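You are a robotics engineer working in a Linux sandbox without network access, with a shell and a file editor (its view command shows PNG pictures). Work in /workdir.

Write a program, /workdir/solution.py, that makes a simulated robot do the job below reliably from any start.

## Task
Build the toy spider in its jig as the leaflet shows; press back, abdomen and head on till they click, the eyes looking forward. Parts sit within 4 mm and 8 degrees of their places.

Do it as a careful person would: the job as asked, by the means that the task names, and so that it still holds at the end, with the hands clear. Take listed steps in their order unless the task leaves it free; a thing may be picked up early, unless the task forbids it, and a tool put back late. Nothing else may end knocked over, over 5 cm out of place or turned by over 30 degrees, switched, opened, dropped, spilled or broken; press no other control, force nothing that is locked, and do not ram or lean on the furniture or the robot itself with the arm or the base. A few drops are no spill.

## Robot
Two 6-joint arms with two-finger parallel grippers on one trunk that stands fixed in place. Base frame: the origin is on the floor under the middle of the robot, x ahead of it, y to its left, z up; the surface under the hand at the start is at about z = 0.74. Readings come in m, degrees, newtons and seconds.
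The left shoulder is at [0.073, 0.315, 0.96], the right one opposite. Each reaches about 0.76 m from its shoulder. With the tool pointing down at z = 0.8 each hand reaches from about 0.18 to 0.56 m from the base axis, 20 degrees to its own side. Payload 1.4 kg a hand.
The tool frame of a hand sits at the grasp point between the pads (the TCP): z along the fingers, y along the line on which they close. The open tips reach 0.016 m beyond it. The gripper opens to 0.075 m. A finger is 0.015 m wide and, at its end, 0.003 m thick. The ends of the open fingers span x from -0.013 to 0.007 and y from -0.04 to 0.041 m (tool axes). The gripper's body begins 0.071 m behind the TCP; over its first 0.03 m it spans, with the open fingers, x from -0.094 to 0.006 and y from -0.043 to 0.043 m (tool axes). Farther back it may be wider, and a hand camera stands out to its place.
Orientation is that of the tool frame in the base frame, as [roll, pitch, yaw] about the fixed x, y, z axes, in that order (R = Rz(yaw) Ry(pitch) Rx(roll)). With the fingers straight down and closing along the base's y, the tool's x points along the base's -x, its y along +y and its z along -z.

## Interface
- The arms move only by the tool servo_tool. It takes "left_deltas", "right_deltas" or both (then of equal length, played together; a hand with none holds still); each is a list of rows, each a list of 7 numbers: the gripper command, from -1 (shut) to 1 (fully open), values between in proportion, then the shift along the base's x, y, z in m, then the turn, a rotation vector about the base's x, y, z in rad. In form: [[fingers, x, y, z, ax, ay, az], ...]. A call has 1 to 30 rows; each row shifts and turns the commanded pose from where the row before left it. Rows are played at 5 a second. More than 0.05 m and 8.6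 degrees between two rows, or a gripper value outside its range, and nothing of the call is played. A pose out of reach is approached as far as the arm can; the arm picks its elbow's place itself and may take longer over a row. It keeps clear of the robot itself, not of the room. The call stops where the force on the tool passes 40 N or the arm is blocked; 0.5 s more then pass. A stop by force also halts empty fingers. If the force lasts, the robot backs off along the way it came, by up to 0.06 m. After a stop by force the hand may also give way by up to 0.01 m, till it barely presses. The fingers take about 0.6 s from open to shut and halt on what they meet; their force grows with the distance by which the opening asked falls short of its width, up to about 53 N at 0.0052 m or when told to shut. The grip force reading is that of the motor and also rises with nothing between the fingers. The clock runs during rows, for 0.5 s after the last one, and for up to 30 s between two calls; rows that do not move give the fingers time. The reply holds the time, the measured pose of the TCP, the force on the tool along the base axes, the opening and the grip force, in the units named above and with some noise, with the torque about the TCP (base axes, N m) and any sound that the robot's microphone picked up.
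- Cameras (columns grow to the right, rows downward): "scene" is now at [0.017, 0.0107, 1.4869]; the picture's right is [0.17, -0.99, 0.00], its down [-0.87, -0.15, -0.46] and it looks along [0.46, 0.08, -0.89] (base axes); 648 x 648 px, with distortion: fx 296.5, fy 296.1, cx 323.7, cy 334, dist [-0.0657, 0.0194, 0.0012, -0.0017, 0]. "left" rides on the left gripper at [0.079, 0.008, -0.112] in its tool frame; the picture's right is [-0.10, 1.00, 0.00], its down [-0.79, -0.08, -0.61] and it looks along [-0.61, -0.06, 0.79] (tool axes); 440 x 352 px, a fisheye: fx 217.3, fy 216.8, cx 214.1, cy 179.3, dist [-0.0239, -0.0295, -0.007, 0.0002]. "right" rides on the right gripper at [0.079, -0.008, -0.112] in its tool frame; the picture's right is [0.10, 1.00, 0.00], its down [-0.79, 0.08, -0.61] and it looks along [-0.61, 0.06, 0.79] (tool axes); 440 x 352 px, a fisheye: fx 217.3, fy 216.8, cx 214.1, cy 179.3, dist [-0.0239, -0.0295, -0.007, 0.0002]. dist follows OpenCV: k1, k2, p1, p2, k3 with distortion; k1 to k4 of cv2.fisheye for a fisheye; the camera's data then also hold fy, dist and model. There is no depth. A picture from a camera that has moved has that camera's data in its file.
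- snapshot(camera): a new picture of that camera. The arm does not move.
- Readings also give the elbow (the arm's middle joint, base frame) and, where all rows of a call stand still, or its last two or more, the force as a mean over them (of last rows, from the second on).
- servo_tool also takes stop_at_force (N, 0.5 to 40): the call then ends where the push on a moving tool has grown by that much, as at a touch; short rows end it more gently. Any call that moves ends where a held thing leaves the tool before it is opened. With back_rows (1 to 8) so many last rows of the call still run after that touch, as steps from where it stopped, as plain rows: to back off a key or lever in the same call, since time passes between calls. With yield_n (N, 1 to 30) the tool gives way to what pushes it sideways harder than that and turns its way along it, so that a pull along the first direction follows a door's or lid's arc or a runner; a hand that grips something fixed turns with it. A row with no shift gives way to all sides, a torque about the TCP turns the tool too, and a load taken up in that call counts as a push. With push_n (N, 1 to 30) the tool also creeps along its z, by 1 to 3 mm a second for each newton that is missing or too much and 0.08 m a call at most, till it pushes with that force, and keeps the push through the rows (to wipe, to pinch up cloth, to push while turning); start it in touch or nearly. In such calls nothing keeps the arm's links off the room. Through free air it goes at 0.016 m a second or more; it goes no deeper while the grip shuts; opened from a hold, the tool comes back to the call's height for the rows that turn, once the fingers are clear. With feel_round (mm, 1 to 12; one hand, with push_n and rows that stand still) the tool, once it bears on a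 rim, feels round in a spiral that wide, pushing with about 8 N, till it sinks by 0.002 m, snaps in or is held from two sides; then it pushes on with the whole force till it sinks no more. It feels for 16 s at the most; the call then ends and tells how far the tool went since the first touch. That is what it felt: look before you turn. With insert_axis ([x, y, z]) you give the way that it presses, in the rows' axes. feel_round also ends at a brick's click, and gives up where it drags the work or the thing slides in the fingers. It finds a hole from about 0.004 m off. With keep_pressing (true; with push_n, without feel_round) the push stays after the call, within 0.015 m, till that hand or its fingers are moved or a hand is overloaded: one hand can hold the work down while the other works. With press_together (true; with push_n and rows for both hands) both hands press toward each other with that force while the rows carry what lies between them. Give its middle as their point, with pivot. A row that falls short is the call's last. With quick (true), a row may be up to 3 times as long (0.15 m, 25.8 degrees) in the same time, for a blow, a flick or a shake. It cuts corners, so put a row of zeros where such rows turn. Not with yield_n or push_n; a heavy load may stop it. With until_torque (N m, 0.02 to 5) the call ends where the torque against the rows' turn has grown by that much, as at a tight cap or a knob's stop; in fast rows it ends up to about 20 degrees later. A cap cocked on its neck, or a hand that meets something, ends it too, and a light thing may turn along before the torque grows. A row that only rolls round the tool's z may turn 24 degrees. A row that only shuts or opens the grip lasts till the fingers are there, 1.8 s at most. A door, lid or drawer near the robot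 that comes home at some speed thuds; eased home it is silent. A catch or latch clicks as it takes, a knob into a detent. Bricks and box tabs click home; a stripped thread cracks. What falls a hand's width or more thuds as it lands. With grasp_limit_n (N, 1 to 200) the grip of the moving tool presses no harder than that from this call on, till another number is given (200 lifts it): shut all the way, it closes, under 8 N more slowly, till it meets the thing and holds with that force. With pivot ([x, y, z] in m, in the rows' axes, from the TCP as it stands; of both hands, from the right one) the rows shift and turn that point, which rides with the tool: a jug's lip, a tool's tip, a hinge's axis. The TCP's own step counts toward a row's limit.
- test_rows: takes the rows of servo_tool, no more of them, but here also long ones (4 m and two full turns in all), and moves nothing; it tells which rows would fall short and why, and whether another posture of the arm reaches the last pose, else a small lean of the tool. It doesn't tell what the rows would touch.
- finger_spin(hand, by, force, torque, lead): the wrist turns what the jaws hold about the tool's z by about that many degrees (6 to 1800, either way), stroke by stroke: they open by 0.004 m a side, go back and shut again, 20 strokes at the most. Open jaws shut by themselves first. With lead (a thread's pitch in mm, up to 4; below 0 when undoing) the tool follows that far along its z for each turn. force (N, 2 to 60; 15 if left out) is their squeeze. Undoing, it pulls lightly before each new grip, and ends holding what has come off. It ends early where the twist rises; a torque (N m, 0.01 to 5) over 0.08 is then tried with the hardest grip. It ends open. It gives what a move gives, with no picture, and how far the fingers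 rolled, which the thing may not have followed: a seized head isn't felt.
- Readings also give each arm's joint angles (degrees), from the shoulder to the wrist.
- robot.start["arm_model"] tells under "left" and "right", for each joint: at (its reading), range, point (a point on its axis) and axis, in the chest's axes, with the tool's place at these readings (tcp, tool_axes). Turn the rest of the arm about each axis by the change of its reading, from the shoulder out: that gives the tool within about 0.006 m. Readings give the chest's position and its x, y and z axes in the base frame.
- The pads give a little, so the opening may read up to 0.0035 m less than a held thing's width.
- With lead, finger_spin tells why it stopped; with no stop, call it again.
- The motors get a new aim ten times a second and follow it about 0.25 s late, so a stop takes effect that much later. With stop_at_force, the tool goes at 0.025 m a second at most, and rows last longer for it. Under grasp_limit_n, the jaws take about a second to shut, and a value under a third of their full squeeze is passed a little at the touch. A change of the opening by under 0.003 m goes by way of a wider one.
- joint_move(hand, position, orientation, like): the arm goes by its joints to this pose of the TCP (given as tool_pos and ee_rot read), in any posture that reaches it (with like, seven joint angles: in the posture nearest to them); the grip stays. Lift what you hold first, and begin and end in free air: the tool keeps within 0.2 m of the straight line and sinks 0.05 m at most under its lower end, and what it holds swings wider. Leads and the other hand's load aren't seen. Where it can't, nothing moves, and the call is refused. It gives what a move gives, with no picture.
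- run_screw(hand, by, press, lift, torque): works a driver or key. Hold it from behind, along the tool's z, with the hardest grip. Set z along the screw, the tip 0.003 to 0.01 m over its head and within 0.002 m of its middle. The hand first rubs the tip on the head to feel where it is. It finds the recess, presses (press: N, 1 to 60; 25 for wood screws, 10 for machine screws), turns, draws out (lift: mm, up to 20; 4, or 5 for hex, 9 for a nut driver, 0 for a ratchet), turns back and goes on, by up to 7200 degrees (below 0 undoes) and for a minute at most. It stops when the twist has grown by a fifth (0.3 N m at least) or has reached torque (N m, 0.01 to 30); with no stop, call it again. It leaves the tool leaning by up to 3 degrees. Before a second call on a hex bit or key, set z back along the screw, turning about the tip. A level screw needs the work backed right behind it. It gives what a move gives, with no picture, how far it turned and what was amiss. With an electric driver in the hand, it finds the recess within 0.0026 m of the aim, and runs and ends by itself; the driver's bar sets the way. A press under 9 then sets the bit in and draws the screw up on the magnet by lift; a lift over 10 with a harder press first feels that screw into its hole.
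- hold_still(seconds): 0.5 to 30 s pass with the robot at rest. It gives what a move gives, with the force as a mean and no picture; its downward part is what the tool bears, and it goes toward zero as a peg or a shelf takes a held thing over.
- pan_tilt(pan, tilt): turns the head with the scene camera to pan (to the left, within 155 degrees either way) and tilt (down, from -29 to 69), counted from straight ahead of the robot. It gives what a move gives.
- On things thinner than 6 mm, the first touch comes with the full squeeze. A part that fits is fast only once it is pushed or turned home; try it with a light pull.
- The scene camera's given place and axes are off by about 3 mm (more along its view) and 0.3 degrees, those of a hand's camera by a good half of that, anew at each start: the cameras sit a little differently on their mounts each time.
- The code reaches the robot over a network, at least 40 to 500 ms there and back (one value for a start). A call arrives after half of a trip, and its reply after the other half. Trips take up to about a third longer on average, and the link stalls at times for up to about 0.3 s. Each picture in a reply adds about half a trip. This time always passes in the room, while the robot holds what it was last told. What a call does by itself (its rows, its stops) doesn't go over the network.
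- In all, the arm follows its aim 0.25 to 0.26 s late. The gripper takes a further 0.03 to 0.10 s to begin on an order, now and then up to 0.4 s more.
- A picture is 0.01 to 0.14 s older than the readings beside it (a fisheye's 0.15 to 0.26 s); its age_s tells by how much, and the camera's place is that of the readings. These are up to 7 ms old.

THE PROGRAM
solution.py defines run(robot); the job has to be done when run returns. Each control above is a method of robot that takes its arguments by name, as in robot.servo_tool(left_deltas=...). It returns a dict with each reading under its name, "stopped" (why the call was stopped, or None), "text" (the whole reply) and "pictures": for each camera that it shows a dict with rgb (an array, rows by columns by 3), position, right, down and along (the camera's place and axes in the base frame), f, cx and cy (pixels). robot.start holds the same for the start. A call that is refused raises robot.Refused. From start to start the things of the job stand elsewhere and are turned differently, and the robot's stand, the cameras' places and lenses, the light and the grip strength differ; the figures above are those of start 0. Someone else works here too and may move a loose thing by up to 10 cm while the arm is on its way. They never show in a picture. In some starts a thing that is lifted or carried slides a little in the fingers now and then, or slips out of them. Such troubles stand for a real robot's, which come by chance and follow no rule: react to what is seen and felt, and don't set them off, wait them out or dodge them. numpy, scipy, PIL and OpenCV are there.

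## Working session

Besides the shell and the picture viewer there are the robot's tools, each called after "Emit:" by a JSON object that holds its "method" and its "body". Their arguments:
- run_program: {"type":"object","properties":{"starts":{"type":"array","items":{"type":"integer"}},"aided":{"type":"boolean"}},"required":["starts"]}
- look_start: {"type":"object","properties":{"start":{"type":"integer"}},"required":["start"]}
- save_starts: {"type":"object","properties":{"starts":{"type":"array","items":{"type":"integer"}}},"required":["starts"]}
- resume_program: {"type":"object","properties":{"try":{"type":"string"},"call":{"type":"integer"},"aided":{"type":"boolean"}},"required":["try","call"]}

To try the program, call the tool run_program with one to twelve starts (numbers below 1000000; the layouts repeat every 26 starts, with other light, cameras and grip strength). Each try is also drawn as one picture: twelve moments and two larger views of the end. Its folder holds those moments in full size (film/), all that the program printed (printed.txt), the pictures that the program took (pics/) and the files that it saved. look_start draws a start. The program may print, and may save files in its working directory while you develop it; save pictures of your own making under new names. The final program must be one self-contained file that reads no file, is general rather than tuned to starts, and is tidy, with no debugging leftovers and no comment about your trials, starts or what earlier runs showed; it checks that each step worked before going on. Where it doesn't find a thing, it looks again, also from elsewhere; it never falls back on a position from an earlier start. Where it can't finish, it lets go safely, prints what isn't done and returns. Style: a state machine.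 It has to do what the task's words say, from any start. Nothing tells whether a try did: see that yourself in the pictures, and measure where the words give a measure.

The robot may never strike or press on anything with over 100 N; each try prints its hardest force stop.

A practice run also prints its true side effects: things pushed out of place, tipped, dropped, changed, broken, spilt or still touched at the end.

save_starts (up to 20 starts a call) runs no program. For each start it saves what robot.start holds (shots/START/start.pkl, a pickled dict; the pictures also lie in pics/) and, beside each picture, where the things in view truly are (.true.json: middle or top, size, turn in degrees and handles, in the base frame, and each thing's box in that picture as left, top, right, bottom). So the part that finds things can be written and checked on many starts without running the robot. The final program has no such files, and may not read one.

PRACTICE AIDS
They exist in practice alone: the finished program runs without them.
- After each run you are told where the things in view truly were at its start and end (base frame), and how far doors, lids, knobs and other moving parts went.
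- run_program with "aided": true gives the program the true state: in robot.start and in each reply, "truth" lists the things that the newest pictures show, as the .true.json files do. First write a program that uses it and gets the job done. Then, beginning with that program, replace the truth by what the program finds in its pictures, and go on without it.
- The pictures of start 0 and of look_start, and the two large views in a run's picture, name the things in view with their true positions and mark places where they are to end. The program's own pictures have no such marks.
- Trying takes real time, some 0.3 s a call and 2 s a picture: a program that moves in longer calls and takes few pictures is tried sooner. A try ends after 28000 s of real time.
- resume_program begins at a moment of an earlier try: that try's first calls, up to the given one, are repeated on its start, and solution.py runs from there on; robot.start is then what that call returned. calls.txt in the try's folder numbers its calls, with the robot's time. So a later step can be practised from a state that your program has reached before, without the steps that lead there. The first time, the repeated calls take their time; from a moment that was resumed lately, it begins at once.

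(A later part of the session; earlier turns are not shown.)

```bash
cd /workdir && cat src/f_fit.py
```

```text
# ---------------------------------------------------------------- finding things in pictures

def spread(shift, turn):
    """Standard deviations of a pose, from mm and degrees (one number or one for each axis)."""
    return np.maximum(np.r_[np.broadcast_to(shift, 3) * MM, np.broadcast_to(turn, 3) * DEG], 1e-7)


FIXED = spread(0, 0)
EDGE_NOISE = 0.8    # pixels; generous, since neighbouring samples err alike


def outline_of(picture, thing, scene, most=500):
    others = solids_in(picture, [t for t in scene if t is not thing])
    return Outline(picture, thing.shape.solid, inv(picture.pose) @ thing.pose, others, most)


def adjust(views, things, scene, reaches=(3, 1.5, 1.5)):
    """Move cameras and things till the things' outlines lie on the edges in the pictures.

    `views` and `things` map each picture and thing to the spread of its present pose; the rest of
    `scene` only hides them. Returns, for each thing, the share of its outline that was found.
    """
    movers = {**views, **things}
    first = {m: m.pose for m in movers}
    columns = {m: np.arange(6) + 6 * i for i, m in enumerate(movers)}
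    prior = np.concatenate(list(movers.values())) ** -2
    scene = list(things) + [t for t in scene if t not in things]
    for reach in reaches:
        outlines = {(v, t): outline_of(v, t, scene) for v in views for t in things}
        for (view, thing), outline in outlines.items():
            outline.match(inv(view.pose) @ thing.pose, reach)
        for _ in range(4):
            gone = np.concatenate([twist(inv(first[m] @ m.pivot) @ m.pose @ m.pivot) for m in movers])
            H, g = np.diag(prior), prior * gone
            for (view, thing), outline in outlines.items():
                T = inv(view.pose) @ thing.pose
                misses, points = outline.misses(T), apply(T, outline.points)
                slope = np.stack([outline.misses(shifted(T, 1e-5 * e)) - misses for e in np.eye(3)], 1) / 1e-5
                J = np.hstack([sign * np.c_[slope @ F[:3, :3], np.cross(points - F[:3, 3], slope) @ F[:3, :3]]
                               for sign, F in ((-1, view.pivot), (1, T @ thing.pivot))])
                weight = outline.weight / (1 + (3 * misses / reach) ** 2) / EDGE_NOISE ** 2
                both = np.r_[columns[view], columns[thing]]
                H[np.ix_(both, both)] += J.T @ (J * weight[:, None])
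                g[both] += J.T @ (weight * misses)
            step = -np.linalg.solve(H, g)
            for m in movers:
                m.pose = m.pose @ m.pivot @ nudge(step[columns[m]]) @ inv(m.pivot)
    trace(outlines)  # dbg
    return {t: sum(outlines[v, t].hits(inv(v.pose) @ t.pose) for v in views)
            / (5 + sum(len(outlines[v, t]) for v in views)) for t in things}


def rate(picture, things, scene, motions, blur=1.5, most=60):
    """How well the things would suit the picture after each of many small motions in the room."""
    to_camera = inv(picture.pose)
    scene = list(things) + [t for t in scene if t not in things]
    return np.mean([outline_of(picture, t, scene, most).scores(to_camera @ motions @ t.pose, blur) for t in things], 0)


def steps(span, step):
    return np.arange(-int(span / step), int(span / step) + 1) * step


def motions_about(point, turns, shifts=(0, 0, 0)):
    """Every combination of a turn (rotation vectors) about a point and a shift."""
    R = Rotation.from_rotvec(np.reshape(turns, (-1, 3))).as_matrix()
    shifts = np.reshape(shifts, (-1, 3))
    motions = np.tile(np.eye(4), (len(R), len(shifts), 1, 1))
    motions[..., :3, :3] = R[:, None]
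    motions[..., :3, 3] = (point - R @ point)[:, None] + shifts
    return motions.reshape(-1, 4, 4)


def slides(point, span, step, turn=0.0, turn_step=1.0):
    """Motions on the table: shifts in mm, and turns in degrees about a point."""
    along = steps(span, step) * MM
    return motions_about(point, np.outer(steps(turn, turn_step) * DEG, UP), box(along, along, (0,)))


def snap_to(picture, things, scene, motions, blur=1.5):
    """Give the things whichever of the motions suits the picture best."""
    scores = rate(picture, things, scene, motions, blur)
    for thing in things:
        thing.pose = motions[scores.argmax()] @ thing.pose
    return scores.max()


def table_tint(picture, scene):
    """The tint of the table cloth, where the things of a scene leave it bare."""
    spots = apply(inv(picture.pose), box(steps(0.26, 0.02) + 0.48, steps(0.4, 0.02), (TABLE_Z,)))
    pixels = picture.project(spots)
    bare = picture.covers(pixels) & (cast(solids_in(picture, scene), unit(spots))[2] < 0)
    return np.median(picture.sample(picture.tints(1.0), pixels[bare]), axis=0) if bare.any() else TINTS[TABLE]


def looks(tints, colour):
    """A mask of the pixels that may have this colour, from their tints less that of the table."""
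    light, red, blue = np.moveaxis(tints, -1, 0)
    masks = {WOOD: (red > 0.13) & (blue < 0.05), BROWN: (red > 0.13) & (blue < 0.05) & (light < -0.15),
             ORANGE: (red > 0.4) & (blue < 0.05), BLACK: (np.abs(red - 0.15) < 0.3) & (light < -0.25),
             PURPLE: (red > 0.15) & (blue > 0.25), GREEN: (red < -0.15) & (blue < -0.12)}
    return masks[colour].astype(np.float32)


def solids_in(picture, scene):
    return [(t.shape.solid, inv(picture.pose) @ t.pose) for t in scene] + picture.hidden_by


def best_apart(scores, items, alike, keep):
    """The few best items of which no two are alike."""
    chosen, order = [], np.argsort(-np.asarray(scores))
    while len(order) and len(chosen) < keep:
        chosen.append(items[order[0]])
        order = order[~alike(items[order], chosen[-1])]
    return chosen


def sweep(picture, shape, scene, step, turn_step, keep=4):
    """Seek an upright thing anywhere on the table, in steps of mm and degrees; returns the best few."""
    to_camera = inv(picture.pose)
    mask = looks(picture.tints(1.0) - table_tint(picture, scene), shape.colour)
    places = box(steps(0.34, step * MM) + 0.5, steps(0.66, step * MM), (TABLE_Z + shape.heart[2],))
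    for radius, count, least, most in ((0.2, 3, 0.3, 1), (0.55, 8, 0.5, 1), (1.7, 12, 0, 0.5)):
        spots = picture.project(apply(to_camera, places[:, None] + ring(radius * shape.radius, n=count)))
        share = (picture.sample(mask, spots) * picture.covers(spots)).mean(1)
        places = places[(share >= least) & (share <= most)]
    depth, colour, _ = cast(solids_in(picture, scene), unit(apply(to_camera, places)))
    places = places[(depth > norm(apply(to_camera, places))) & (colour != shape.colour)]
    tiles, found = np.floor(places[:, :2] / 0.15) @ (1, 100), []
    for tile in np.unique(tiles):
        here = places[tiles == tile]
        middle = here.mean(0)
        motions = motions_about(middle, np.outer(steps(0 if shape.round else 2, 1) * turn_step * DEG, UP), here - middle)
        for yaw in np.arange(0, 1 if shape.round else 360, 5 * turn_step) * DEG:
            T = upright(middle, yaw) @ pose(p=-shape.heart)
            scores = rate(picture, [Thing(shape, T)], scene, motions, most=40)
            found += [(scores[i], Thing(shape, motions[i] @ T)) for i in np.argsort(-scores)[:40]]
    best = []
    for _, thing in sorted(found, key=lambda item: -item[0]):
        if len(best) < keep and all(norm(thing.heart - b.heart) > 0.025 or thing.pose[:3, 0] @ b.pose[:3, 0] < 0.5
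                                    for b in best):
            best.append(thing)
    return best


def directions(count):
    """Unit vectors spread evenly to all sides."""
    z, turn = 1 - (2 * np.arange(count) + 1) / count, np.arange(count) * np.pi * (3 - 5 ** 0.5)
    return np.c_[np.sqrt(1 - z * z) * np.cos(turn), np.sqrt(1 - z * z) * np.sin(turn), z]


class Ground:
    """The heights of the table and of the firm things on it, round a place."""

    CELL, SPAN = 2 * MM, 0.32

    def __init__(self, scene, around):
        along, eye = steps(self.SPAN, self.CELL), np.r_[around[:2], 100]
        self.corner = around[:2] + along[0]
        rays = unit(box(along, along, (TABLE_Z - eye[2],)))
        depth = cast([(t.shape.solid, shifted(t.pose, -eye)) for t in scene if t.shape in FIRM], rays)[0]
        heights = np.maximum(eye[2] + depth * rays[:, 2], TABLE_Z).reshape(len(along), -1).T.astype(np.float32)
        self.lowest, self.highest = cv2.erode(heights, np.ones((5, 5))), cv2.dilate(heights, np.ones((3, 3)))

    def over(self, points, heights):
        return points[..., 2] - Picture.sample(heights, (points[..., :2] - self.corner) / self.CELL)

    def gap(self, points):
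        """How far the lowest of some points is above the ground."""
        return self.over(points, self.lowest).min(-1)

    def unrest(self, points):
        """How deep a part with these points has sunk in, or how far its middle would fall as it drops or topples."""
        offsets = points[:, :2] - points[:, :2].mean(0)
        planes = ConvexHull(np.c_[offsets, self.over(points, self.highest)]).equations
        planes = planes[planes[:, 2] < -1e-3]
        return max(-self.gap(points), (-planes[:, 3] / planes[:, 2]).max())


def pattern(shape):
    """Pairs of points, from the heart, to both sides of a part's stripes, eyes and hole, and the step of tint between."""
    ways = directions(1500 if shape in (ABDOMEN, HEAD) else 1)
    depth, colour = map(np.concatenate, zip(*(shape.solid.cast(shape.heart + 0.1 * way, -way[None]) for way in ways)))
    points = (0.1 - depth[:, None]) * ways
    pairs = np.argwhere((np.abs(norm(points[:, None] - points) - 3.2 * MM) < 0.6 * MM) & (colour[:, None] < colour))
    a, b = pairs[::1 + len(pairs) // 200].T
    return points[[a, b]], TINTS[colour[a]] - TINTS[colour[b]]


class Hunt:
    """Seeks a part that may lie any way up, by its colours in pictures from several places."""

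    def __init__(self, pictures, shape, scene, around):
        self.pictures, self.shape, self.scene, self.around = pictures, shape, scene, around
        self.points, self.pattern = thinned(shape.cloud, 6 * MM) - shape.heart, pattern(shape)
        self.ground, self.masks = Ground(scene, around), []
        for picture in pictures:
            shade = tint(cv2.medianBlur(picture.rgb.astype(np.uint8), 1 + 4 * int(shape.radius / MM)))
            shade[..., 1:] = table_tint(picture, scene)[1:]
            mask, strict = (looks((picture.tints(1.0) - shade) / scale, shape.colour) for scale in (1.0, 1.5))
            rows, cols = np.nonzero(mask)
            if len(rows):
                known = cast(solids_in(picture, scene), picture.rays(np.c_[cols, rows]))[1]
                free = ~np.isin(known, (shape.colour, DARK_PURPLE, PAPER, BROWN, ROBOT)) & picture.covers(np.c_[cols, rows], 12)
                mask[rows, cols] = free * np.maximum(strict[rows, cols], np.where(known == TABLE, 0.8, 0.4))
            self.masks.append(cv2.GaussianBlur(mask, (0, 0), 1.5))

    def colour_at(self, points):
        """From -1 to 1, in each picture, whether some points of the room show the part's colour."""
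        return np.array([2 * picture.sample(mask, picture.project(apply(inv(picture.pose), points))) - 1
                         for picture, mask in zip(self.pictures, self.masks)])

    def suits(self, turns, hearts, firmness=1 / 30):
        """How well the part's colours suit the pictures at many poses, less so much for each mm in the ground."""
        if self.shape in (ABDOMEN, HEAD):
            return np.mean([self.pattern_shows(picture, turns, hearts) for picture in self.pictures], 0)
        points = self.points @ turns.transpose(0, 2, 1) + hearts[:, None]
        return self.colour_at(points).mean((0, 2)) + firmness * np.minimum(self.ground.gap(points) / MM + 4, 0)

    def pattern_shows(self, picture, turns, hearts):
        pairs, step = self.pattern
        points = np.einsum("tij,spj->spti", turns, pairs)
        a, b = picture.sample(picture.tints(0.7), picture.project(apply(inv(picture.pose), points + hearts)))
        shown = np.clip(2 * unit(points[0]) @ unit(picture.pose[:3, 3] - hearts[0]) - 0.4, 0, 1)
        return 4 * (shown * (likeness(a - b, step) - 0.2)).mean(0)

    def hearts(self):
        """The likeliest places of the part's heart."""
        places = box(self.around[0] + steps(0.2, 3 * MM), self.around[1] + steps(0.2, 3 * MM),
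                     TABLE_Z + np.arange(0.8 * min(self.shape.radius, self.shape.heart[2]), 0.07, 3 * MM))
        ways, radius = directions(14), self.shape.radius
        places = places[np.max([self.colour_at(places + 0.2 * radius * way) for way in ways[::3]], 0).min(0) > -0.3]
        scores = self.colour_at(places[:, None] + radius * np.vstack([0.5 * ways, 0.9 * directions(40)])).mean(2).min(0)
        good = scores > max(-0.15, scores.max(initial=0) - 0.8)
        hearts = best_apart(scores[good], places[good], lambda a, b: norm(a - b) < 1.2 * radius, 12)
        return hearts if self.shape.is_leg else [self.centred(heart) for heart in hearts[:2]]

    def centred(self, heart):
        """The middle of a round part's outline."""
        guess = Thing(self.shape, pose(p=heart - self.shape.heart))
        adjust({picture: FIXED for picture in self.pictures}, {guess: spread(4, 0)}, self.scene, (5, 3, 2))
        return guess.heart

    def poses(self):
        """The likeliest poses of the part: some any way up, some standing, some lying on either side."""
        spins = [rot(UP * spin * DEG) for spin in range(0, 1 if self.shape.round else 360, 12)]
        hearts, chosen = self.hearts(), []
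        for ups, keep in ((directions(250), 8), ([UP], 2), ([EY], 3), ([-EY], 3)):
            turns = np.array([spin @ facing(up).T for up in ups for spin in spins])
            found = [self.climb(R, heart) for heart in hearts for R in best_apart(
                self.suits(turns, heart[None]), turns, lambda a, b: (a * b).sum((1, 2)) > 2.5, 3 if self.shape.is_leg else 8)]
            chosen += [T for _, T in sorted(found, key=lambda item: -item[0])[:keep]]
        return chosen

    def climb(self, R, heart):
        """Improve a pose by ever smaller steps."""
        ways = np.vstack([np.zeros(6), np.eye(6), -np.eye(6)])
        for size in np.repeat((1, 0.5, 0.25), (5, 4, 3)):
            tried = ways * spread(2 * size, 5 * size)
            turns, hearts = Rotation.from_rotvec(tried[:, 3:]).as_matrix() @ R, heart + tried[:, :3]
            scores = self.suits(turns, hearts)
            R, heart = turns[scores.argmax()], hearts[scores.argmax()]
        return scores.max(), pose(R, heart - R @ self.shape.heart)
```

```bash
cd /workdir && cat src/i_bench.py sights.py
```

```text
# ---------------------------------------------------------------- what stands on the table

STANDING = spread((6, 6, 0.3), (0.2, 0.2, 4))
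LYING = spread((6, 6, 0.3), 4)
IN_JIG = spread((0.7, 0.7, 0.05), (0.05, 0.05, 0.7))
IN_PLACE = spread(1.0, 2.5)
EYE_SPOTS = np.vstack(eyes([(4.0, 18.2)])) * MM


def without_spin(doubt, blank):
    """The turn about its own axis can't be seen of a thing that shows no marks."""
    return doubt * (1, 1, 1, 1, 1, 1e-3 if blank else 1)


class Bench:
    """The things on the table as last seen."""

    def __init__(self):
        self.things, self.belly, self.jig, self.leaflet = [], None, None, None
        self.strays = []        # parts to be sought from close by; what is `missing` is sought from above
        fillings = [list(zip((SHORT_LEG, SHORT_LEG, LONG_LEG, LONG_LEG), SLOTS[::order])) for order in (1, -1)]
        self.missing = [(RACK, fillings)] * 2 + [(shape, [[]]) for shape in (ABDOMEN, BACK, HEAD)]

    def of(self, shape):
        return [t for t in self.things if t.shape is shape]

    def on(self, base):
        return [t for t in self.things if t.base is base]

    def near(self, point, radius=0.22):
        return [t for t in self.things if norm(t.heart - point) < radius]

    def cloud(self, without=None, to_come=()):
        return np.vstack([apply(t.pose, t.shape.cloud) for t in (*self.things, *to_come) if t is not without])

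    def put(self, thing, T):
        """Give a thing a pose, and take along what sits on it."""
        thing.pose = T
        for part in self.on(thing):
            part.seat(thing, part.place)

    def best_group(self, picture, groups, least):
        """Add whichever group of things suits the picture best, if it suits well enough."""
        scores = [snap_to(picture, g, self.near(g[0].heart), slides(g[0].heart, 6, 2, 4, 2), 1.0) for g in groups]
        note("found", groups and groups[0][0].shape.name, np.sort(scores)[::-1][:4] * 100)  # dbg
        if max(scores, default=0) < least:
            return None
        self.things += groups[np.argmax(scores)]
        return groups[np.argmax(scores)]

    def survey(self, picture):
        """Seek whatever is still missing in a picture of the whole table, and tell whether all is there."""
        if not self.belly:
            groups = [[t, Thing(JIG, t.pose)] for t in sweep(picture, BELLY, [], 5, 6, 8) if t.pose[0, 0] > 0]
            if not self.best_group(picture, groups, 0.4):
                return False
            self.belly, self.jig = self.things
            self.leaflet = Thing(LEAFLET, shifted(self.jig.pose, EX * 0.21))
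            shifts = box(steps(0.09, 0.006), steps(0.2, 0.008), (0,))
            snap_to(picture, [self.leaflet], [], motions_about(self.leaflet.heart, np.outer(steps(12, 2) * DEG, UP), shifts), 2)
        wanted, self.missing = self.missing, []
        for shape, fillings in wanted:
            found = sweep(picture, shape, self.things + [self.leaflet], *((7, 6, 4) if shape is RACK else (3, 12, 8)))
            groups = [self.filled(Thing(shape, t.pose @ upright((0, 0, 0), turn)), filling)
                      for t in found for turn in (0, np.pi) for filling in fillings]
            if not self.best_group(picture, groups, 0.3):
                self.missing.append((shape, fillings))
        if not self.missing and not self.of(TWINE):     # no part of the kit, but it would roll away at a touch
            found = sweep(picture, TWINE, self.things + [self.leaflet], 5, 12, 8)
            self.best_group(picture, [[t] for t in found if 0.04 < norm((self.cloud() - t.heart)[:, :2]).min() < 0.2], 0.55)
        return not self.missing

    @staticmethod
    def filled(base, filling):
        legs = [Thing(shape, None) for shape, _ in filling]
        for leg, (_, slot) in zip(legs, filling):
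            leg.seat(base, slot)
        return [base] + legs

    def lose(self, thing):
        """Have a part sought anew, or a rack with whatever stands in it."""
        if thing.shape is RACK:
            self.missing.append((RACK, [[(leg.shape, leg.place) for leg in self.on(thing)]]))
            self.things = [t for t in self.things if thing not in (t, t.base)]
        elif thing not in self.strays:
            thing.base = None
            self.strays.append(thing)

    def free_seats(self, part):
        """The places in racks and on the belly where a part could sit."""
        seats = [(rack, slot) for rack in self.of(RACK) for slot in SLOTS if part.shape.is_leg]
        seats += [(self.belly, place) for shape, place in STEPS if shape is part.shape]
        return [(base, place) for base, place in seats if all(norm((t.place - place)[:3, 3]) > MM for t in self.on(base))]

    def seat_at(self, part, T):
        """The free seat in which a part at this pose would sit, or None."""
        for base, place in self.free_seats(part):
            off = difference(T, base.pose @ place)
            if norm(off[:3]) < 7 * MM and (norm(off[3:]) if part.shape.is_leg else tilt(T)) < 10 * DEG:
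                return base, place
        return None

    def regain(self, part):
        """Take back a stray that was found; a leg may have come to stand in a slot or a socket."""
        self.strays.remove(part)
        seat = self.seat_at(part, part.pose)
        if seat and part.shape.is_leg:
            part.seat(*seat)

    def sight_jig(self, arm, picture):
        """Correct the arm's pose by the jig, and find the belly in it. Tells whether they were recognised."""
        first = arm.sighted_at is None
        eye, scene = picture.pose[:3, 3], [t for t in self.near(self.belly.heart) if t is not arm.held]
        if arm.held:
            picture.hidden_by.append((arm.held.shape.solid, picture.pivot @ arm.in_hand))
        swings = steps(9 if first else 3, 0.6) * DEG
        turns = box(swings, swings, steps(4 * first, 2) * DEG) @ facing(unit(self.belly.heart - eye)).T
        motions = motions_about(eye, turns)
        picture.pose = inv(motions[rate(picture, [self.belly, self.jig], scene, motions).argmax()]) @ picture.pose
        self.belly.pose = self.jig.pose
        adjust({picture: spread(8, 4)}, {self.jig: FIXED, self.belly: FIXED}, scene, (6, 4) if first else (4,))
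        shares = adjust({picture: spread(3, 1.5)}, {self.jig: FIXED, self.belly: IN_JIG}, scene, (2.5, 1.5))
        T = picture.pose @ inv(arm.mount)
        note("jig", *shares.values(), difference(T, arm.pose) / spread(1, 1), "belly", difference(self.belly.pose, self.jig.pose)[[0, 1, 5]] / (MM, MM, DEG))  # dbg
        recognised = 2 * shares[self.jig] + shares[self.belly] > 1.5
        if recognised:
            arm.correct(T)
        return recognised

    def sight(self, arm, picture, thing):
        """Find a thing near where it was last seen, and correct the arm's pose by it. Tells whether it is there."""
        scene, legs, before = self.near(thing.heart), self.on(thing), thing.pose
        rack, standing = thing.shape is RACK, tilt(before) < 0.1 * DEG
        if thing.base:
            share = adjust({picture: spread(0.5, 0.2)}, {thing.base: FIXED, thing: IN_PLACE}, scene, (4, 2, 1.5))[thing]
        else:
            snap_to(picture, [thing] + legs, scene, slides(thing.heart, 22 if rack else 36, 2, 6 * (rack or thing.shape.is_leg), 2))
            blank = not self.find_eyes(picture, thing) if standing and thing.shape is HEAD else thing.shape.round
            thing.pivot = pose(thing.pose[:3, :3].T, thing.shape.heart)
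            doubt = LYING if thing.shape.is_leg and not standing else without_spin(STANDING, blank)
            share = adjust({picture: spread(2.5, 1) if rack else spread(1, 0.3)}, {thing: doubt}, scene, (5, 3, 1.5))[thing]
            if standing:
                thing.pose = levelled(thing.pose, before[2, 3])
        T, there = picture.pose @ inv(arm.mount), share > (0.6 if rack else 0.45)
        note("loose", share, thing.shape.name, difference(T, arm.pose) / spread(1, 1), "part", difference(thing.pose, before) / spread(1, 1), truth_of(thing))  # dbg
        if there:
            arm.correct(T)
        self.put(thing, thing.pose if there else before)
        return there

    def align(self, pictures, scene):
        """Correct some neighbouring cameras, which err alike, by whatever shows of the jig and the racks."""
        marks = [t for t in scene if t.shape in FIRM]
        turns = box(*[steps(4, 0.8) * DEG] * 3)
        motions = motions_about(np.mean([picture.pose[:3, 3] for picture in pictures], 0), turns)
        scores = -norm(turns) / DEG
        for picture, mark in itertools.product(pictures, marks):
            outline = outline_of(picture, mark, scene, 80)
            scores += len(outline) * outline.scores(inv(picture.pose) @ motions @ mark.pose, 2.5)
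        note("align", turns[scores.argmax()] / DEG, scores.max())  # dbg
        for picture in pictures:
            picture.pose = inv(motions[scores.argmax()]) @ picture.pose
        doubts = {t: spread((3, 3, 0.1), (0.1, 0.1, 1.5)) if t.shape is RACK else FIXED for t in marks}
        before = {rack: rack.pose for rack in marks if rack.shape is RACK}
        shares = adjust({picture: spread(2, 0.7) for picture in pictures}, doubts, scene, (5, 3, 1.5))
        for rack, T in before.items():
            self.put(rack, levelled(rack.pose, TABLE_Z) if shares[rack] > 0.6 else T)

    def hunt(self, pictures, part, around):
        """Find a part that may lie any way up in some close pictures, and tell whether it was found."""
        scene = [t for t in self.near(around, 0.35) if t is not part]
        self.align(pictures, scene)
        cameras, found = [picture.pose for picture in pictures], []
        hunt = Hunt(pictures, part.shape, scene + [self.leaflet], around)
        seated = [base.pose @ place for base, place in self.free_seats(part)]
        for T in hunt.poses() + [T for T in seated if norm(T[:3, 3] - around) < 0.22]:
            guess = Thing(part.shape, T)
            doubt = without_spin(spread(4, 10), part.shape.round)
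            share = adjust({p: spread(0.5, 0.2) for p in pictures}, {guess: doubt}, scene, (4, 2.5, 1.5, 1))[guess]
            unrest = 0 if self.seat_at(part, guess.pose) else hunt.ground.unrest(apply(guess.pose, part.shape.cloud))
            share -= np.interp(unrest / MM, (3, 12), (0, 0.25))
            found.append((share + hunt.suits(guess.pose[None, :3, :3], guess.heart[None], 0)[0] / 2, share, guess))
            guess.unrest = unrest  # dbg
            for picture, camera in zip(pictures, cameras):
                picture.pose = camera
        note("hunt", [(round(float(a), 2), round(float(b), 2), round(tilt(g.pose) / DEG), round(g.unrest / MM)) for a, b, g in sorted(found, key=lambda item: -item[0])[:5]])  # dbg
        _, share, guess = max(found, key=lambda item: item[0], default=(0, 0, None))
        if share < (0.5 if part.shape.colour == ORANGE else 0.6):      # orange hardly stands out from wood
            return False
        T = guess.pose
        if not part.shape.is_leg and tilt(T) < (8 if part.shape is BACK else 25) * DEG:
            T = upright(guess.heart - part.shape.heart, heading(T[:, 0]))
        gap = hunt.ground.gap(apply(T, part.shape.cloud))
        part.pose = shifted(T, -UP * gap * (abs(gap) < 6 * MM))
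        note("FOUND", tilt(part.pose) / DEG, (part.pose[2, 3] - T[2, 3]) / MM, truth_of(part))  # dbg
        return True

    @staticmethod
    def find_eyes(picture, head):
        """Turn the head till its eyes cover what is not green on it, and tell whether they show."""
        T = inv(picture.pose) @ head.pose
        redness = picture.tints(0.7)[..., 1]
        green = np.median(picture.sample(redness, picture.project(apply(T, ball(10) * MM + HEAD.heart))))
        turns, scores = steps(180, 5) * DEG, []
        for turn in turns:
            spots = apply(T @ upright((0, 0, 0), turn), EYE_SPOTS)
            shown = np.maximum(-(unit(spots - apply(T, HEAD.heart)) * unit(spots)).sum(1), 0)
            white = np.clip((picture.sample(redness, picture.project(spots)) - green) / 0.25 - 1, -1, 1)
            scores.append(np.mean(shown * white) - 0.04 * min(abs(turn), 1))
        note("eyes", turns[np.argmax(scores)] / DEG, max(scores))  # dbg
        head.pose = head.pose @ upright((0, 0, 0), turns[np.argmax(scores)])
        return max(scores) > 0.17

    def sight_held(self, arm, picture, grasp):
        """Find how the part lies in the fingers, where it may have slid, and tell whether it is seen there."""
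        part, scene = arm.held, self.near(arm.held.heart)
        part.pivot = pose(grasp.pose[:3, :3], grasp.point)
        before = shifted(part.pose, -arm.pose[:3, 1] * apply(arm.in_hand, grasp.point)[1])
        doubt = spread((1.0, 0.3, 1.0), 2.5 if part.shape.is_leg else (1, 2, 1))
        along, found = steps(14, 2) * MM, []
        slid = motions_about(apply(before, grasp.point), np.outer(steps(21, 3) * DEG, arm.pose[:3, 1]),
                             box(along, (0,), along) @ arm.pose[:3, :3].T)
        for motions in (np.eye(4)[None], slid):
            if max(found, default=(0,))[0] < 0.7:
                part.pose = before
                snap_to(picture, [part], scene, motions)
                share = adjust({picture: FIXED}, {part: doubt}, scene, (5, 3, 1.5))[part]
                found.append((share - 0.12 * len(found), len(found), part.pose))
        share, slide, T = max(found)
        note("held", share, twist(inv(arm.pose) @ T @ grasp.pose) / spread(1, 1), arm.width * 1000)  # dbg
        if slide: note("SLID", found[0][0], share)  # dbg
        part.pose = T if share > 0.3 else before
        arm.in_hand = inv(arm.pose) @ part.pose
        return share > 0.3

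    def sight_fitted(self, picture, part):
        """Tell whether a part sits in its place on the belly; along the line of sight that shows less well."""
        guess = Thing(part.shape, None)
        guess.seat(self.belly, part.place)
        home, scene = guess.pose, [t for t in self.near(guess.heart) if t is not part]
        share = adjust({picture: FIXED}, {guess: without_spin(spread((0.7, 0.7, 3), 2.5), part.shape.round)}, scene, (5, 3, 1.5))[guess]
        off, sight = difference(guess.pose, home), unit((home - picture.pose)[:3, 3])
        note("FITTED", part.shape.name, share, off / spread(1, 1), truth_of(guess))  # dbg
        return share > 0.35 and norm(off[:3] - 0.55 * sight * (off[:3] @ sight)) < 3 * MM and norm(off[3:]) < 7 * DEG


"""rebuild the stored sightings with the present source"""
from dev import *
import dev,types
np.set_printoptions(precision=1,suppress=True,linewidth=200)
SH={s.name:s for s in vars(dev).values() if isinstance(s,Shape)}
N=[];TR={}
dev.note=lambda *a:N.append(a)
exec(open('src/z_log.py').read().split('def truth_of')[1].split('\n\n\n')[0].join(['def truth_of','']).replace('LOG[-1][1].get("truth", [])','(TR["t"] or [])'));dev.truth_of=truth_of
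def say(a): return ' '.join(f'{x:.2f}' if isinstance(x,(float,np.floating)) else str(x) for x in a)
def cases(run,start,pick=lambda r:True):
    d=f'runs/{run:03d}_start{start}';L=load(run,start);P=pics(L)
    for r in pickle.load(open(d+'/sights.pkl','rb')):
        r['p']=r['pics'][-1][0];i=r['thing'] if r['thing'] is not None else r.get('arm',{}).get('held');r['name']=r['things'][i][0] if i is not None else ''
        if not pick(r): continue
        b=Bench();b.missing=[]
        for n,T,pv,_,pl in r['things']: t=Thing(SH[n],T);t.pivot=pv;t.place=pl;b.things.append(t)
        for t,x in zip(b.things,r['things']): t.base=None if x[3] is None else b.things[x[3]]
        b.belly,b.jig=b.things[:2];b.leaflet=Thing(LEAFLET,r['leaflet']);arm=None;ps=[]
        if 'arm' in r:
            arm=Arm(types.SimpleNamespace(start=L[0][1]),r['arm']['name']);vars(arm).update({k:v.copy() if isinstance(v,np.ndarray) else v for k,v in r['arm'].items()});arm.held=None if arm.held is None else b.things[arm.held]
        for num,T,pv,hb in r['pics']:
            p=Picture(P[num][1]);p.pose,p.pivot=T,pv;p.hidden_by=[(s.solid,X) for (s,_),X in zip(hand_parts(0)[:3],hb)];ps.append(p)
        TR['t']=r['truth'];del N[:]
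        yield r,b,arm,ps,None if i is None else b.things[i]
def runs(*rs):
    return [(int(d[5:8]),int(d.split('start')[1])) for r in rs for d in sorted(glob.glob(f'runs/{int(r):03d}_*')) if glob.glob(d+'/sights.pkl')]
def overlay(p,things,scene=(),f=4,around=None,w=100):
    im=zoom((255*(p.rgb/255.)**.75).astype(np.uint8),f)
    for t in things:
        o=outline_of(p,t,list(scene));T=inv(p.pose)@t.pose;o.match(T,1.5);ok=(np.abs(o.misses(T))<1)&(o.weight>.2)
        for q,k in zip(p.project(apply(T,o.points)),ok): cv2.circle(im,tuple(np.round((q+.5)*f-.5).astype(int)),1,(0,255,255) if k else (255,0,0),-1)
    if around is not None:
        u,v=p.project(apply(inv(p.pose),around));im=im[max(0,int((v-w/2)*f)):int((v+w/2)*f),max(0,int((u-w/2)*f)):int((u+w/2)*f)]
    return im
```

```bash
cd /workdir && cat src/g_arm.py src/h_plan.py
```

```text
# ---------------------------------------------------------------- one arm

WIDE = 0.075                        # the jaws' full opening
SAFE_Z = TABLE_Z + 0.085            # whatever stays above this height passes over the kit
TRUNK = np.array([0.175, 0.915])    # x and z of the upper front edge of the robot's trunk, with a little room
LEAST_BEND = 38 * DEG               # with the elbow much straighter, the force reading can't be trusted
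SLACK = np.array([1.0, 1.0, 1.5, 0.7, 1.3, 1.3]) * DEG      # more than each joint's friction and play take up


class Trouble(Exception):
    """A step did not work; `lost` is a thing that has to be found anew."""

    def __init__(self, text, lost=None):
        super().__init__(text)
        self.lost = lost


def hand_parts(opening):
    """The shapes of the hand with their poses in the tool's frame."""
    fingers = [(shape, pose(p=EY * side * opening / 2)) for side, shape in FINGERS.items()]
    return fingers + [(PALM, np.eye(4)), (CAMERA, np.eye(4))]


HAND_CORNERS = thinned(np.vstack([apply(T, shape.solid.corners) for shape, T in hand_parts(WIDE)]), 8 * MM)


def difference(A, B):
    """The shift and the turn, along the room's axes, that lead from pose B to pose A."""
    return np.r_[A[:3, 3] - B[:3, 3], rotvec(A[:3, :3] @ B[:3, :3].T)]


def changed(T, change):
    """The pose that differs from T by this much."""
    return pose(rot(change[3:]) @ T[:3, :3], T[:3, 3] + change[:3])


def way_out(T):
    """The steepest direction in which open jaws can leave what lies between them."""
    return unit(UP - T[:3, 1] * T[2, 1])


def intrusion(leaflet, points, margin):
    """How far some points must draw back to keep a margin from the leaflet."""
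    x, y, z = apply(inv(leaflet.pose), points).T
    depth, half, height = LEAFLET_SIZE * MM
    return np.max((x - z * depth / height + margin)[(np.abs(y) < half + margin) & (z < height + margin)], initial=0)


class Arm:
    """Moves by true poses. It learns from sightings how its readings err, and from these how it trails."""

    def __init__(self, robot, name):
        self.robot, self.name, self.kin = robot, name, Kinematics(robot.start, name)
        self.error = np.zeros(9)                # of the joint readings, then of the base's place
        self.doubt = np.diag(np.r_[np.full(6, 2.5 * DEG), np.full(3, 6 * MM)] ** 2)
        self.trails = []                        # joint angles, and how far the tool came to rest from its command there
        self.sighted_at, self.leaflet, self.parked, self.clicked = None, None, False, False
        self.held, self.in_hand, self.held_width, self.opening = None, np.eye(4), 0.0, WIDE
        self.take(robot.start)
        self.command = self.read
        self.mount = inv(self.read) @ Picture(robot.start["pictures"][name]).pose

    def take(self, reply):
        self.reply = reply
        self.listen(reply)
        turn = Rotation.from_euler("xyz", reply[self.name + "_ee_rot"], degrees=True)
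        self.read = pose(turn.as_matrix(), reply[self.name + "_tool_pos"])
        self.joints, self.width = self.kin.inverse(self.read), reply[self.name + "_width"]
        self.push = reply.get(self.name + "_mean force", reply[self.name + "_force"])[2]
        self.update()

    def listen(self, reply):
        sounds = [line for line in reply.get("text", "").splitlines() if "heard" in line]
        self.clicked |= any("snap" in line or "click" in line for line in sounds)

    def update(self):
        self.pose = shifted(self.kin.forward(self.joints + self.error[:6])[0], self.error[6:])
        if self.held:
            self.held.pose = self.pose @ self.in_hand

    def correct(self, T):
        """Learn that the tool truly stands at T."""
        travel = 0.0 if self.sighted_at is None else norm(self.joints - self.sighted_at)
        self.doubt[:6, :6] += np.eye(6) * (0.15 * DEG + 0.008 * travel) ** 2
        J = np.c_[self.kin.forward(self.joints + self.error[:6])[1], np.eye(6)[:, :3]]
        gain = self.doubt @ J.T @ np.linalg.inv(J @ self.doubt @ J.T + np.diag(spread(0.1, 0.05) ** 2))
        for _ in range(4):
            self.error += gain @ difference(T, self.pose)
            self.update()
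        self.doubt -= gain @ J @ self.doubt
        self.sighted_at = self.joints

    def joints_for(self, poses):
        return self.kin.inverse(pose(p=-self.error[6:]) @ poses) - self.error[:6]

    def margin(self, poses):
        """How far inside its reach the arm is at some tool poses and on the way down to them."""
        poses = np.reshape(poses, (-1, 4, 4))
        x, z = (poses[:, i, :3] @ HAND_CORNERS.T + poses[:, i, 3:] - edge for i, edge in zip((0, 2), TRUNK))
        margins = [self.kin.margin(pose(p=UP * up - self.error[6:]) @ poses, self.error[:6]) for up in (0, 0.07)]
        return np.min(margins + [np.maximum(x, z).min(1) / (2 * MM)], 0)

    def strain(self, poses):
        """What it costs to work at some tool poses, near the end of the reach or with the wrist rolled far."""
        roll = np.abs(self.kin.inverse(poses)[..., 5]).ravel()
        return 2 * roll + np.interp(self.margin(poses), (0, 4, 14), (60, 7, 0), left=np.inf)

    def trail(self, q):
        """How far the tool will rest from its command, judging by the nearest postures so far."""
        if not self.trails:
            return np.zeros(6)
        postures, trails = map(np.array, zip(*self.trails))
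        return np.average(trails, 0, (norm(postures - q) ** 2 + (6 * DEG) ** 2) ** -2)

    def play(self, rows):
        """Play rows of shift and turn, and tell whether they all went through."""
        for first in range(0, len(rows), 30):
            grip = np.clip(2 * self.opening / WIDE - 1, -1, 1)
            deltas = [[float(v) for v in (grip, *row)] for row in rows[first:first + 30]]
            self.take(self.robot.servo_tool(**{self.name + "_deltas": deltas}))
            for row in deltas:
                self.command = changed(self.command, row[1:])
            short = "out of reach" in self.reply["text"]
            if short or self.reply["stopped"]:
                self.command = self.read
            if self.held and (self.width < 0.6 * self.held_width or "left the tool" in self.reply["text"]):
                part, self.held = self.held, None
                raise Trouble(f"the {part.shape.name} slipped out of the fingers", part)
            if short:
                return False
            if self.reply["stopped"]:
                raise Trouble(f"the {self.name} arm met something")
        return True

    def through(self, path, step, rest):
        """Command a path of joint readings, in straight rows of at most `step` (for all or for each), then rest."""
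        rows, last = [], self.command
        for q, most in zip(np.clip(path, *(self.kin.limits + (2 * DEG, -2 * DEG)).T), np.broadcast_to(step, len(path))):
            goal = changed(self.kin.forward(q)[0], self.trail(q))
            change, last = difference(goal, last), goal
            count = int(max(norm(change[:3]) / most, norm(change[3:]) / (7 * DEG))) + 1
            rows += [change / count] * count
        self.parked = False
        return self.play(rows + [np.zeros(6)] * rest)

    def move(self, *poses, step=4 * MM, rest=1):
        return self.through(self.joints_for(np.array(poses)), step, rest)

    def grip(self, opening):
        self.opening = opening
        self.play([np.zeros(6)] * 2)

    def withdraw(self, opening):
        """Open the jaws and take them off what lay between them."""
        self.held = None
        self.grip(opening)
        if self.is_low():
            self.move(shifted(self.pose, way_out(self.pose) * 0.024), step=6 * MM)

    def is_low(self):
        return self.above(self.pose)[2, 3] > self.pose[2, 3] + 5 * MM

    def above(self, T):
        """A tool pose raised till hand and load pass over the kit, short of leaflet, trunk and full stretch."""
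        load = [apply(self.in_hand, self.held.shape.cloud)] if self.held else []
        points = apply(T, np.vstack([HAND_CORNERS] + load))
        shift = UP * max(0.0, SAFE_Z - points[:, 2].min())
        shift += EX * np.max(TRUNK[0] + 0.01 - points[(points + shift)[:, 2] < TRUNK[1] + 0.01, 0], initial=0)
        if self.leaflet:
            shift -= EX * intrusion(self.leaflet, points + shift, 0.025)
        for _ in range(12):
            if self.joints_for(shifted(T, shift))[2] < LEAST_BEND:
                shift -= unit((T[:3, 3] - self.kin.base) * (1, 1, 0)) * 3 * MM
        return shifted(T, shift)

    def travel(self, T, opening=None):
        """Rise, then swing over the kit till the tool stands above T. The jaws change only once they are clear."""
        if opening is not None:
            if opening != self.opening and self.is_low():
                self.move(self.above(self.pose), step=0.02, rest=0)
            self.opening = opening
        first, last = self.kin.inverse([self.above(self.pose), self.above(T)])
        count = int(np.abs((last - first) / (3, 5, 6, 6, 6, 6)).max() / DEG) + 2
        path = [self.above(self.kin.forward(q)[0]) for q in np.linspace(first, last, count)]
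        if not self.move(*path, step=0.04) and norm(self.pose[:3, 3] - path[-1][:3, 3]) > 0.03:
            raise Trouble(f"the {self.name} arm was held up on its way")
        self.catch_up()

    def catch_up(self):
        """Wait till the joints stand still, since a picture is older than the readings."""
        for _ in range(4):
            before = self.joints
            self.play([np.zeros(6)])
            if np.abs(self.joints - before).max() < 0.7 * DEG:
                break

    def settle(self, T, back=UP):
        """Come to rest at T, always from the same side, so that friction and play repeat."""
        start, goal = self.joints_for(np.array([shifted(T, back * 0.01), T]))
        run_up = start + SLACK * np.r_[1, np.sign(start - goal)[1:4], 1, 1]
        if self.through([start, run_up, run_up, start, goal], np.array([12, 10, 10, 6, 4]) * MM, 1):
            self.trails.append((goal, difference(self.command, self.read)))
        note("settle", difference(T, self.pose) / spread(1, 1), self.push)  # dbg

    def park(self):
        if not self.parked:
            aside = (0.2, 0.16 * np.sign(self.kin.base[1]), 0.04)
            self.travel(pose(np.diag([-1.0, 1, -1]), self.kin.base + aside))
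            self.parked = True

    def look_down_at(self, point, aside=0.0):
        """Take a picture of a place on the table from above, so far to one side of it."""
        out = unit((point - self.kin.base) * (1, 1, 0))
        across = np.cross(UP, out)
        over = np.r_[point[:2], TABLE_Z + 0.112] + across * aside
        poses = np.array([self.above(pose(rot(-across * lean * DEG) @ np.c_[-out, across, -UP], over - out * short))
                          for short in np.arange(0.02, 0.44, 0.02) for lean in range(0, 41, 10)])
        T = poses[np.minimum(self.margin(poses), 12).argmax()]
        self.travel(shifted(T, UP * 0.01), 0.01)
        self.settle(T)
        return self.look()

    def look(self):
        reply = self.robot.snapshot(camera=self.name)
        self.listen(reply)
        picture = Picture(reply["pictures"][self.name])
        picture.pose, picture.pivot = self.pose @ self.mount, inv(self.mount)
        picture.hidden_by = [(shape.solid, picture.pivot @ T) for shape, T in hand_parts(self.width)[:3]]
        return picture

    def find_mount(self):
        """Learn where the camera sits on the hand from the outline of the fingers."""
        for opening, doubt in ((WIDE, 2.0), (0.02, 0.5)):
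            self.grip(opening)
            picture = self.look()
            picture.pose, picture.pivot, picture.hidden_by = self.mount, np.eye(4), []
            parts = [Thing(*part) for part in hand_parts(self.width)[:3]]
            adjust({picture: spread(doubt, doubt / 10)}, {part: FIXED for part in parts[:2]}, parts, (5, 3, 1.5))
            note("mount", twist(inv(self.mount) @ picture.pose) / spread(1, 1))  # dbg
            self.mount = picture.pose


# ---------------------------------------------------------------- grasps and ways

class Grasp(collections.namedtuple("Grasp", "pose point width cost")):
    """The tool's pose in a part's frame, and the point of the part that lies between the pads."""

    @classmethod
    def at(cls, point, closing, pointing, spot, width, cost):
        """The jaws close along `closing` and point along `pointing`; `spot` is the point in the tool's frame (mm)."""
        R = np.c_[np.cross(closing, pointing), closing, pointing]
        return cls(pose(R, point - R @ spot * MM), point, width, cost)

    @property
    def opening_before(self):
        return min(WIDE, self.width + (0.012 if self.width < 0.02 else 0.02))

    @property
    def opening_after(self):
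        return self.width + 0.007


def leg_grasps(shape):
    """Best across the rim of the knee, which shows the leg from its side; else by the knee's faces or the shin."""
    knee, hip = shape.heart, HIP * MM
    shin, thigh = unit(shape.ankle - knee), unit(hip - knee)
    fork = unit(shin + thigh)
    rim = np.cross(fork, EY)
    for flip, lean in itertools.product((1, -1), steps(60, 5)):
        c, s, cost = np.cos(lean * DEG), np.sin(lean * DEG), abs(lean) / 3 + max(0, abs(lean) - 50) / 2
        depth = 7.8 * c - np.hypot(2.8 * s, 4.2 * c)        # any deeper, the tips would meet thigh and shin
        yield Grasp.at(knee, flip * rim, rot(rim * lean * DEG) @ fork, (-1.5, 0, 16 - depth), 0.014, cost)
        yield Grasp.at(knee, flip * EY, rot(EY * lean * DEG) @ -UP, (-3, 0, 6), 0.012, cost + 25)
        for slant in (-15, 0, 15):
            R = rot(shin * lean * DEG) @ rot(EY * slant * DEG)
            yield Grasp.at((knee + shape.ankle) / 2 + 1.5 * MM * shin, flip * R @ EY, R @ np.cross(EY, shin),
                           (-3.5, 0, 10), 0.006, cost + abs(slant) / 3 + 33)
    for flip, face, limb, slant in itertools.product((1, -1), (EY, -EY), (shin, thigh), steps(40, 10)):     # as it lies
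        closing = flip * np.cross(EY, limb)
        yield Grasp.at(knee + 0.019 * limb, closing, rot(closing * slant * DEG) @ face,
                       (-1.5, 0, 13.3 + abs(slant) / 20), 0.006, abs(slant) / 3 + 80)


def round_grasps(shape):
    """Across the widest part, by the very tips where the hand lies flat to reach far; the head best by its ears."""
    kinds = [(lean, (-3.5, 0, 6), 0) for lean in steps(45, 5) if shape is not BACK]
    kinds += [(lean, (-1.5, 0, 12), 5) for lean in steps(45, 5)]
    kinds += [(side * lean, (-1.5, 0, z), extra) for side in (1, -1)
              for lean, z, extra in ((48, 12, 5), (51, 12, 5), (54, 12, 5), (57, 12, 5), (55, 15, 20), (59, 15, 20))]
    for yaw, (lean, spot, extra) in itertools.product(np.arange(0, 360, 10), kinds):
        closing = level(yaw * DEG)
        cost = abs(lean + 15) / 3 + extra + (shape is HEAD) * 20 * (1 + closing[1])
        yield Grasp.at(shape.heart, closing, rot(closing * lean * DEG) @ -UP, spot, 2 * shape.radius, cost)


GRASPS = {shape: list((leg_grasps if shape.is_leg else round_grasps)(shape))
          for shape in (SHORT_LEG, LONG_LEG, BACK, ABDOMEN, HEAD)}


def grasps_for(shape, T):
    """The grasps for a part at pose T. A round one that has tumbled is taken along the axis that rights it."""
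    if shape.is_leg:
        return GRASPS[shape]
    tip = motions_about(shape.heart, rotvec(facing(T[2, :3])))[0]
    grasps = [grasp._replace(pose=tip @ grasp.pose) for grasp in GRASPS[shape]]
    return [grasp for grasp in grasps if abs(grasp.pose[2, 1]) < (0.1 if shape is BACK else 0.3)]


def turned(T, shape, step=10):
    """A part's pose, turned to all sides."""
    return motions_about(apply(T, shape.heart), np.outer(np.arange(0, 360, step) * DEG, UP)) @ T


def laid(shape, up, spot):
    """The poses, to all sides, of a part on the table with this direction of its own pointing up."""
    R = facing(up).T
    x, y, _ = spot - R @ shape.heart
    return turned(pose(R, (x, y, TABLE_Z - (shape.solid.corners @ up).min())), shape, 30)


ROOMY = 4 * MM
HANDY = 43          # a move that costs more is worth a way round
Move = collections.namedtuple("Move", "cost arm part grasp goal")


class Planner:
    """Finds the arm and the grasp that take one part somewhere."""

    def __init__(self, arms, bench, part, to_come=()):
        self.arms, self.bench, self.part, self.cloud, self.known = arms, bench, part, bench.cloud(part, to_come), {}

    def room(self, T, opening):
        """How much more room the hand has at a pose than it needs."""
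        points, spare = apply(inv(T), self.cloud[norm(self.cloud - T[:3, 3]) < 0.2]), ROOMY
        spare -= intrusion(self.bench.leaflet, apply(T, HAND_CORNERS), 8 * MM + ROOMY)
        for (shape, P), need in zip(hand_parts(opening), (0.5 * MM, 0.5 * MM, 4.5 * MM, 3 * MM)):
            corners = apply(P, shape.solid.corners)
            over_table = apply(T, corners)[:, 2].min() - TABLE_Z - need
            spare = min(spare, over_table if over_table < 0 else spare)
            if spare < -ROOMY:
                break
            near = points[(np.maximum(corners.min(0) - points, points - corners.max(0)) < need + spare).all(1)]
            spare = min(spare, shape.solid.distance(apply(inv(P), near)).min(initial=1) - need)
        return spare

    def cramp(self, T, opening):
        """What it costs that the hand has little room at a pose or on its way out of it."""
        key = (*T[:3].round(3).flat, opening)
            out, spare = way_out(T) * 0.012, ROOMY
            least = -2 * MM * (self.part.shape.is_leg and not self.part.base)       # the tips may brush what it lies on
            for shift in (0 * UP, out, 2 * out, 2 * out + 0.025 * UP):
                if spare >= least:
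                    spare = min(spare, self.room(shifted(T, shift), opening))
            self.known[key] = 50 * (1 - spare / ROOMY) ** 2 if spare >= least else np.inf

    def move(self, start, goals, grasps=None, most=np.inf):
        """The cheapest move of the part from one pose to any of some others, or None."""
        grasps, goals = grasps or grasps_for(self.part.shape, start), np.reshape(goals, (-1, 4, 4))
        poses, options = np.array([grasp.pose for grasp in grasps]), []
        for arm in self.arms:
            first = arm.strain(start @ poses) + [grasp.cost for grasp in grasps]
            for tried in self.part.failed:
                first += 60 * (np.trace(inv(tried) @ poses, axis1=1, axis2=2) > 3.85)
            usable = np.flatnonzero(first < most)
            costs = first[usable] + arm.strain(goals[:, None] @ poses[usable]).reshape(len(goals), len(usable))
            options += [Move(costs[i, j], arm, self.part, grasps[usable[j]], goals[i])
                        for i, j in np.argwhere(costs < most)]
        best = None
        for move in sorted(options, key=lambda option: option.cost):
            cost, grasp = move.cost, move.grasp
            for T, opening in ((start, grasp.opening_before), (move.goal, grasp.opening_after)):
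                if cost < most:
                    cost += self.cramp(T @ grasp.pose, opening)
            if cost < most:
                best, most = move._replace(cost=cost), cost
        return best

    def fitting(self, start, goals, most=np.inf):
        """The cheapest move on to the belly, or None. A round part must stand upright, and the head face the camera."""
        shape = self.part.shape
        grasps = [g for g in GRASPS[shape] if shape is not HEAD or abs(heading(g.pose[:, 0])) < 85 * DEG]
        return self.move(start, goals, grasps, most) if shape.is_leg or tilt(start) < DEG else None

    def free_spots(self):
        """A few places with room round them on the table before the jig, the handiest first."""
        x, y, _ = self.bench.belly.heart
        spots = box(np.arange(0.3, x, 0.02), y + steps(0.24, 0.02), (TABLE_Z,))
        room = cKDTree(self.cloud[:, :2]).query(spots[:, :2])[0] - 0.02 * self.part.shape.is_leg
        stretch = np.min([np.abs(norm((spots - arm.kin.base)[:, :2]) - 0.37) for arm in self.arms], 0)
        chosen = []
        for i in np.argsort(stretch + 0.2 * np.abs(spots[:, 1]) - 2 * np.minimum(room, 0.09)):
            if room[i] > 0.05 and all(norm(spots[i] - other) > 0.07 for other in chosen):
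                chosen.append(spots[i])
        return chosen[:4]

    def detour(self, goals, most=np.inf):
        """The first move of a way to the goals that leads over the table, or None.

        A part that can't be laid right side up at once is tipped as far that way as the hand can.
        """
        shape, now = self.part.shape, self.part.pose
        ways = []
        for spot, up in itertools.product(self.free_spots(), shape.rests):
            stops = [T for T in laid(shape, up, spot) if self.fitting(T, goals, most)]
            move = self.move(now, stops)
            if move:
                return move
            ways += [(spot, up)] * bool(stops)
        for short, (spot, up) in itertools.product(np.array([20, 50, 70, 80]) * DEG, ways):
            if up @ now[2, :3] < np.cos(short + 20 * DEG):
                tipped = laid(shape, rot(shape.tipping_axis(up, now[2, :3]) * short) @ up, spot)
                stops = (T for T in laid(shape, now[2, :3], spot) if self.move(T, tipped))
                move = self.move(now, tipped) or self.move(now, list(stops))
                if move:
                    return move
        return None

    def first_move(self, goals):
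        """The best first move toward the goals, or None."""
        for most in (np.inf,) if self.part.shape.is_leg else (HANDY, np.inf):
            move = self.fitting(self.part.pose, goals, most) or self.detour(goals, most - 8)
            if move:
                return move
        return None

    def aside(self, grasp):
        """A pose on the table in which the part, held by this grasp, can be laid down, or None."""
        shape = self.part.shape
        for up, spot in itertools.product((*shape.rests, self.part.pose[2, :3]), self.free_spots()):
            moves = list(filter(None, (self.move(T, T, [grasp]) for T in laid(shape, up, spot))))
            if moves:
                return min(moves, key=lambda move: move.cost).goal
        return None
```

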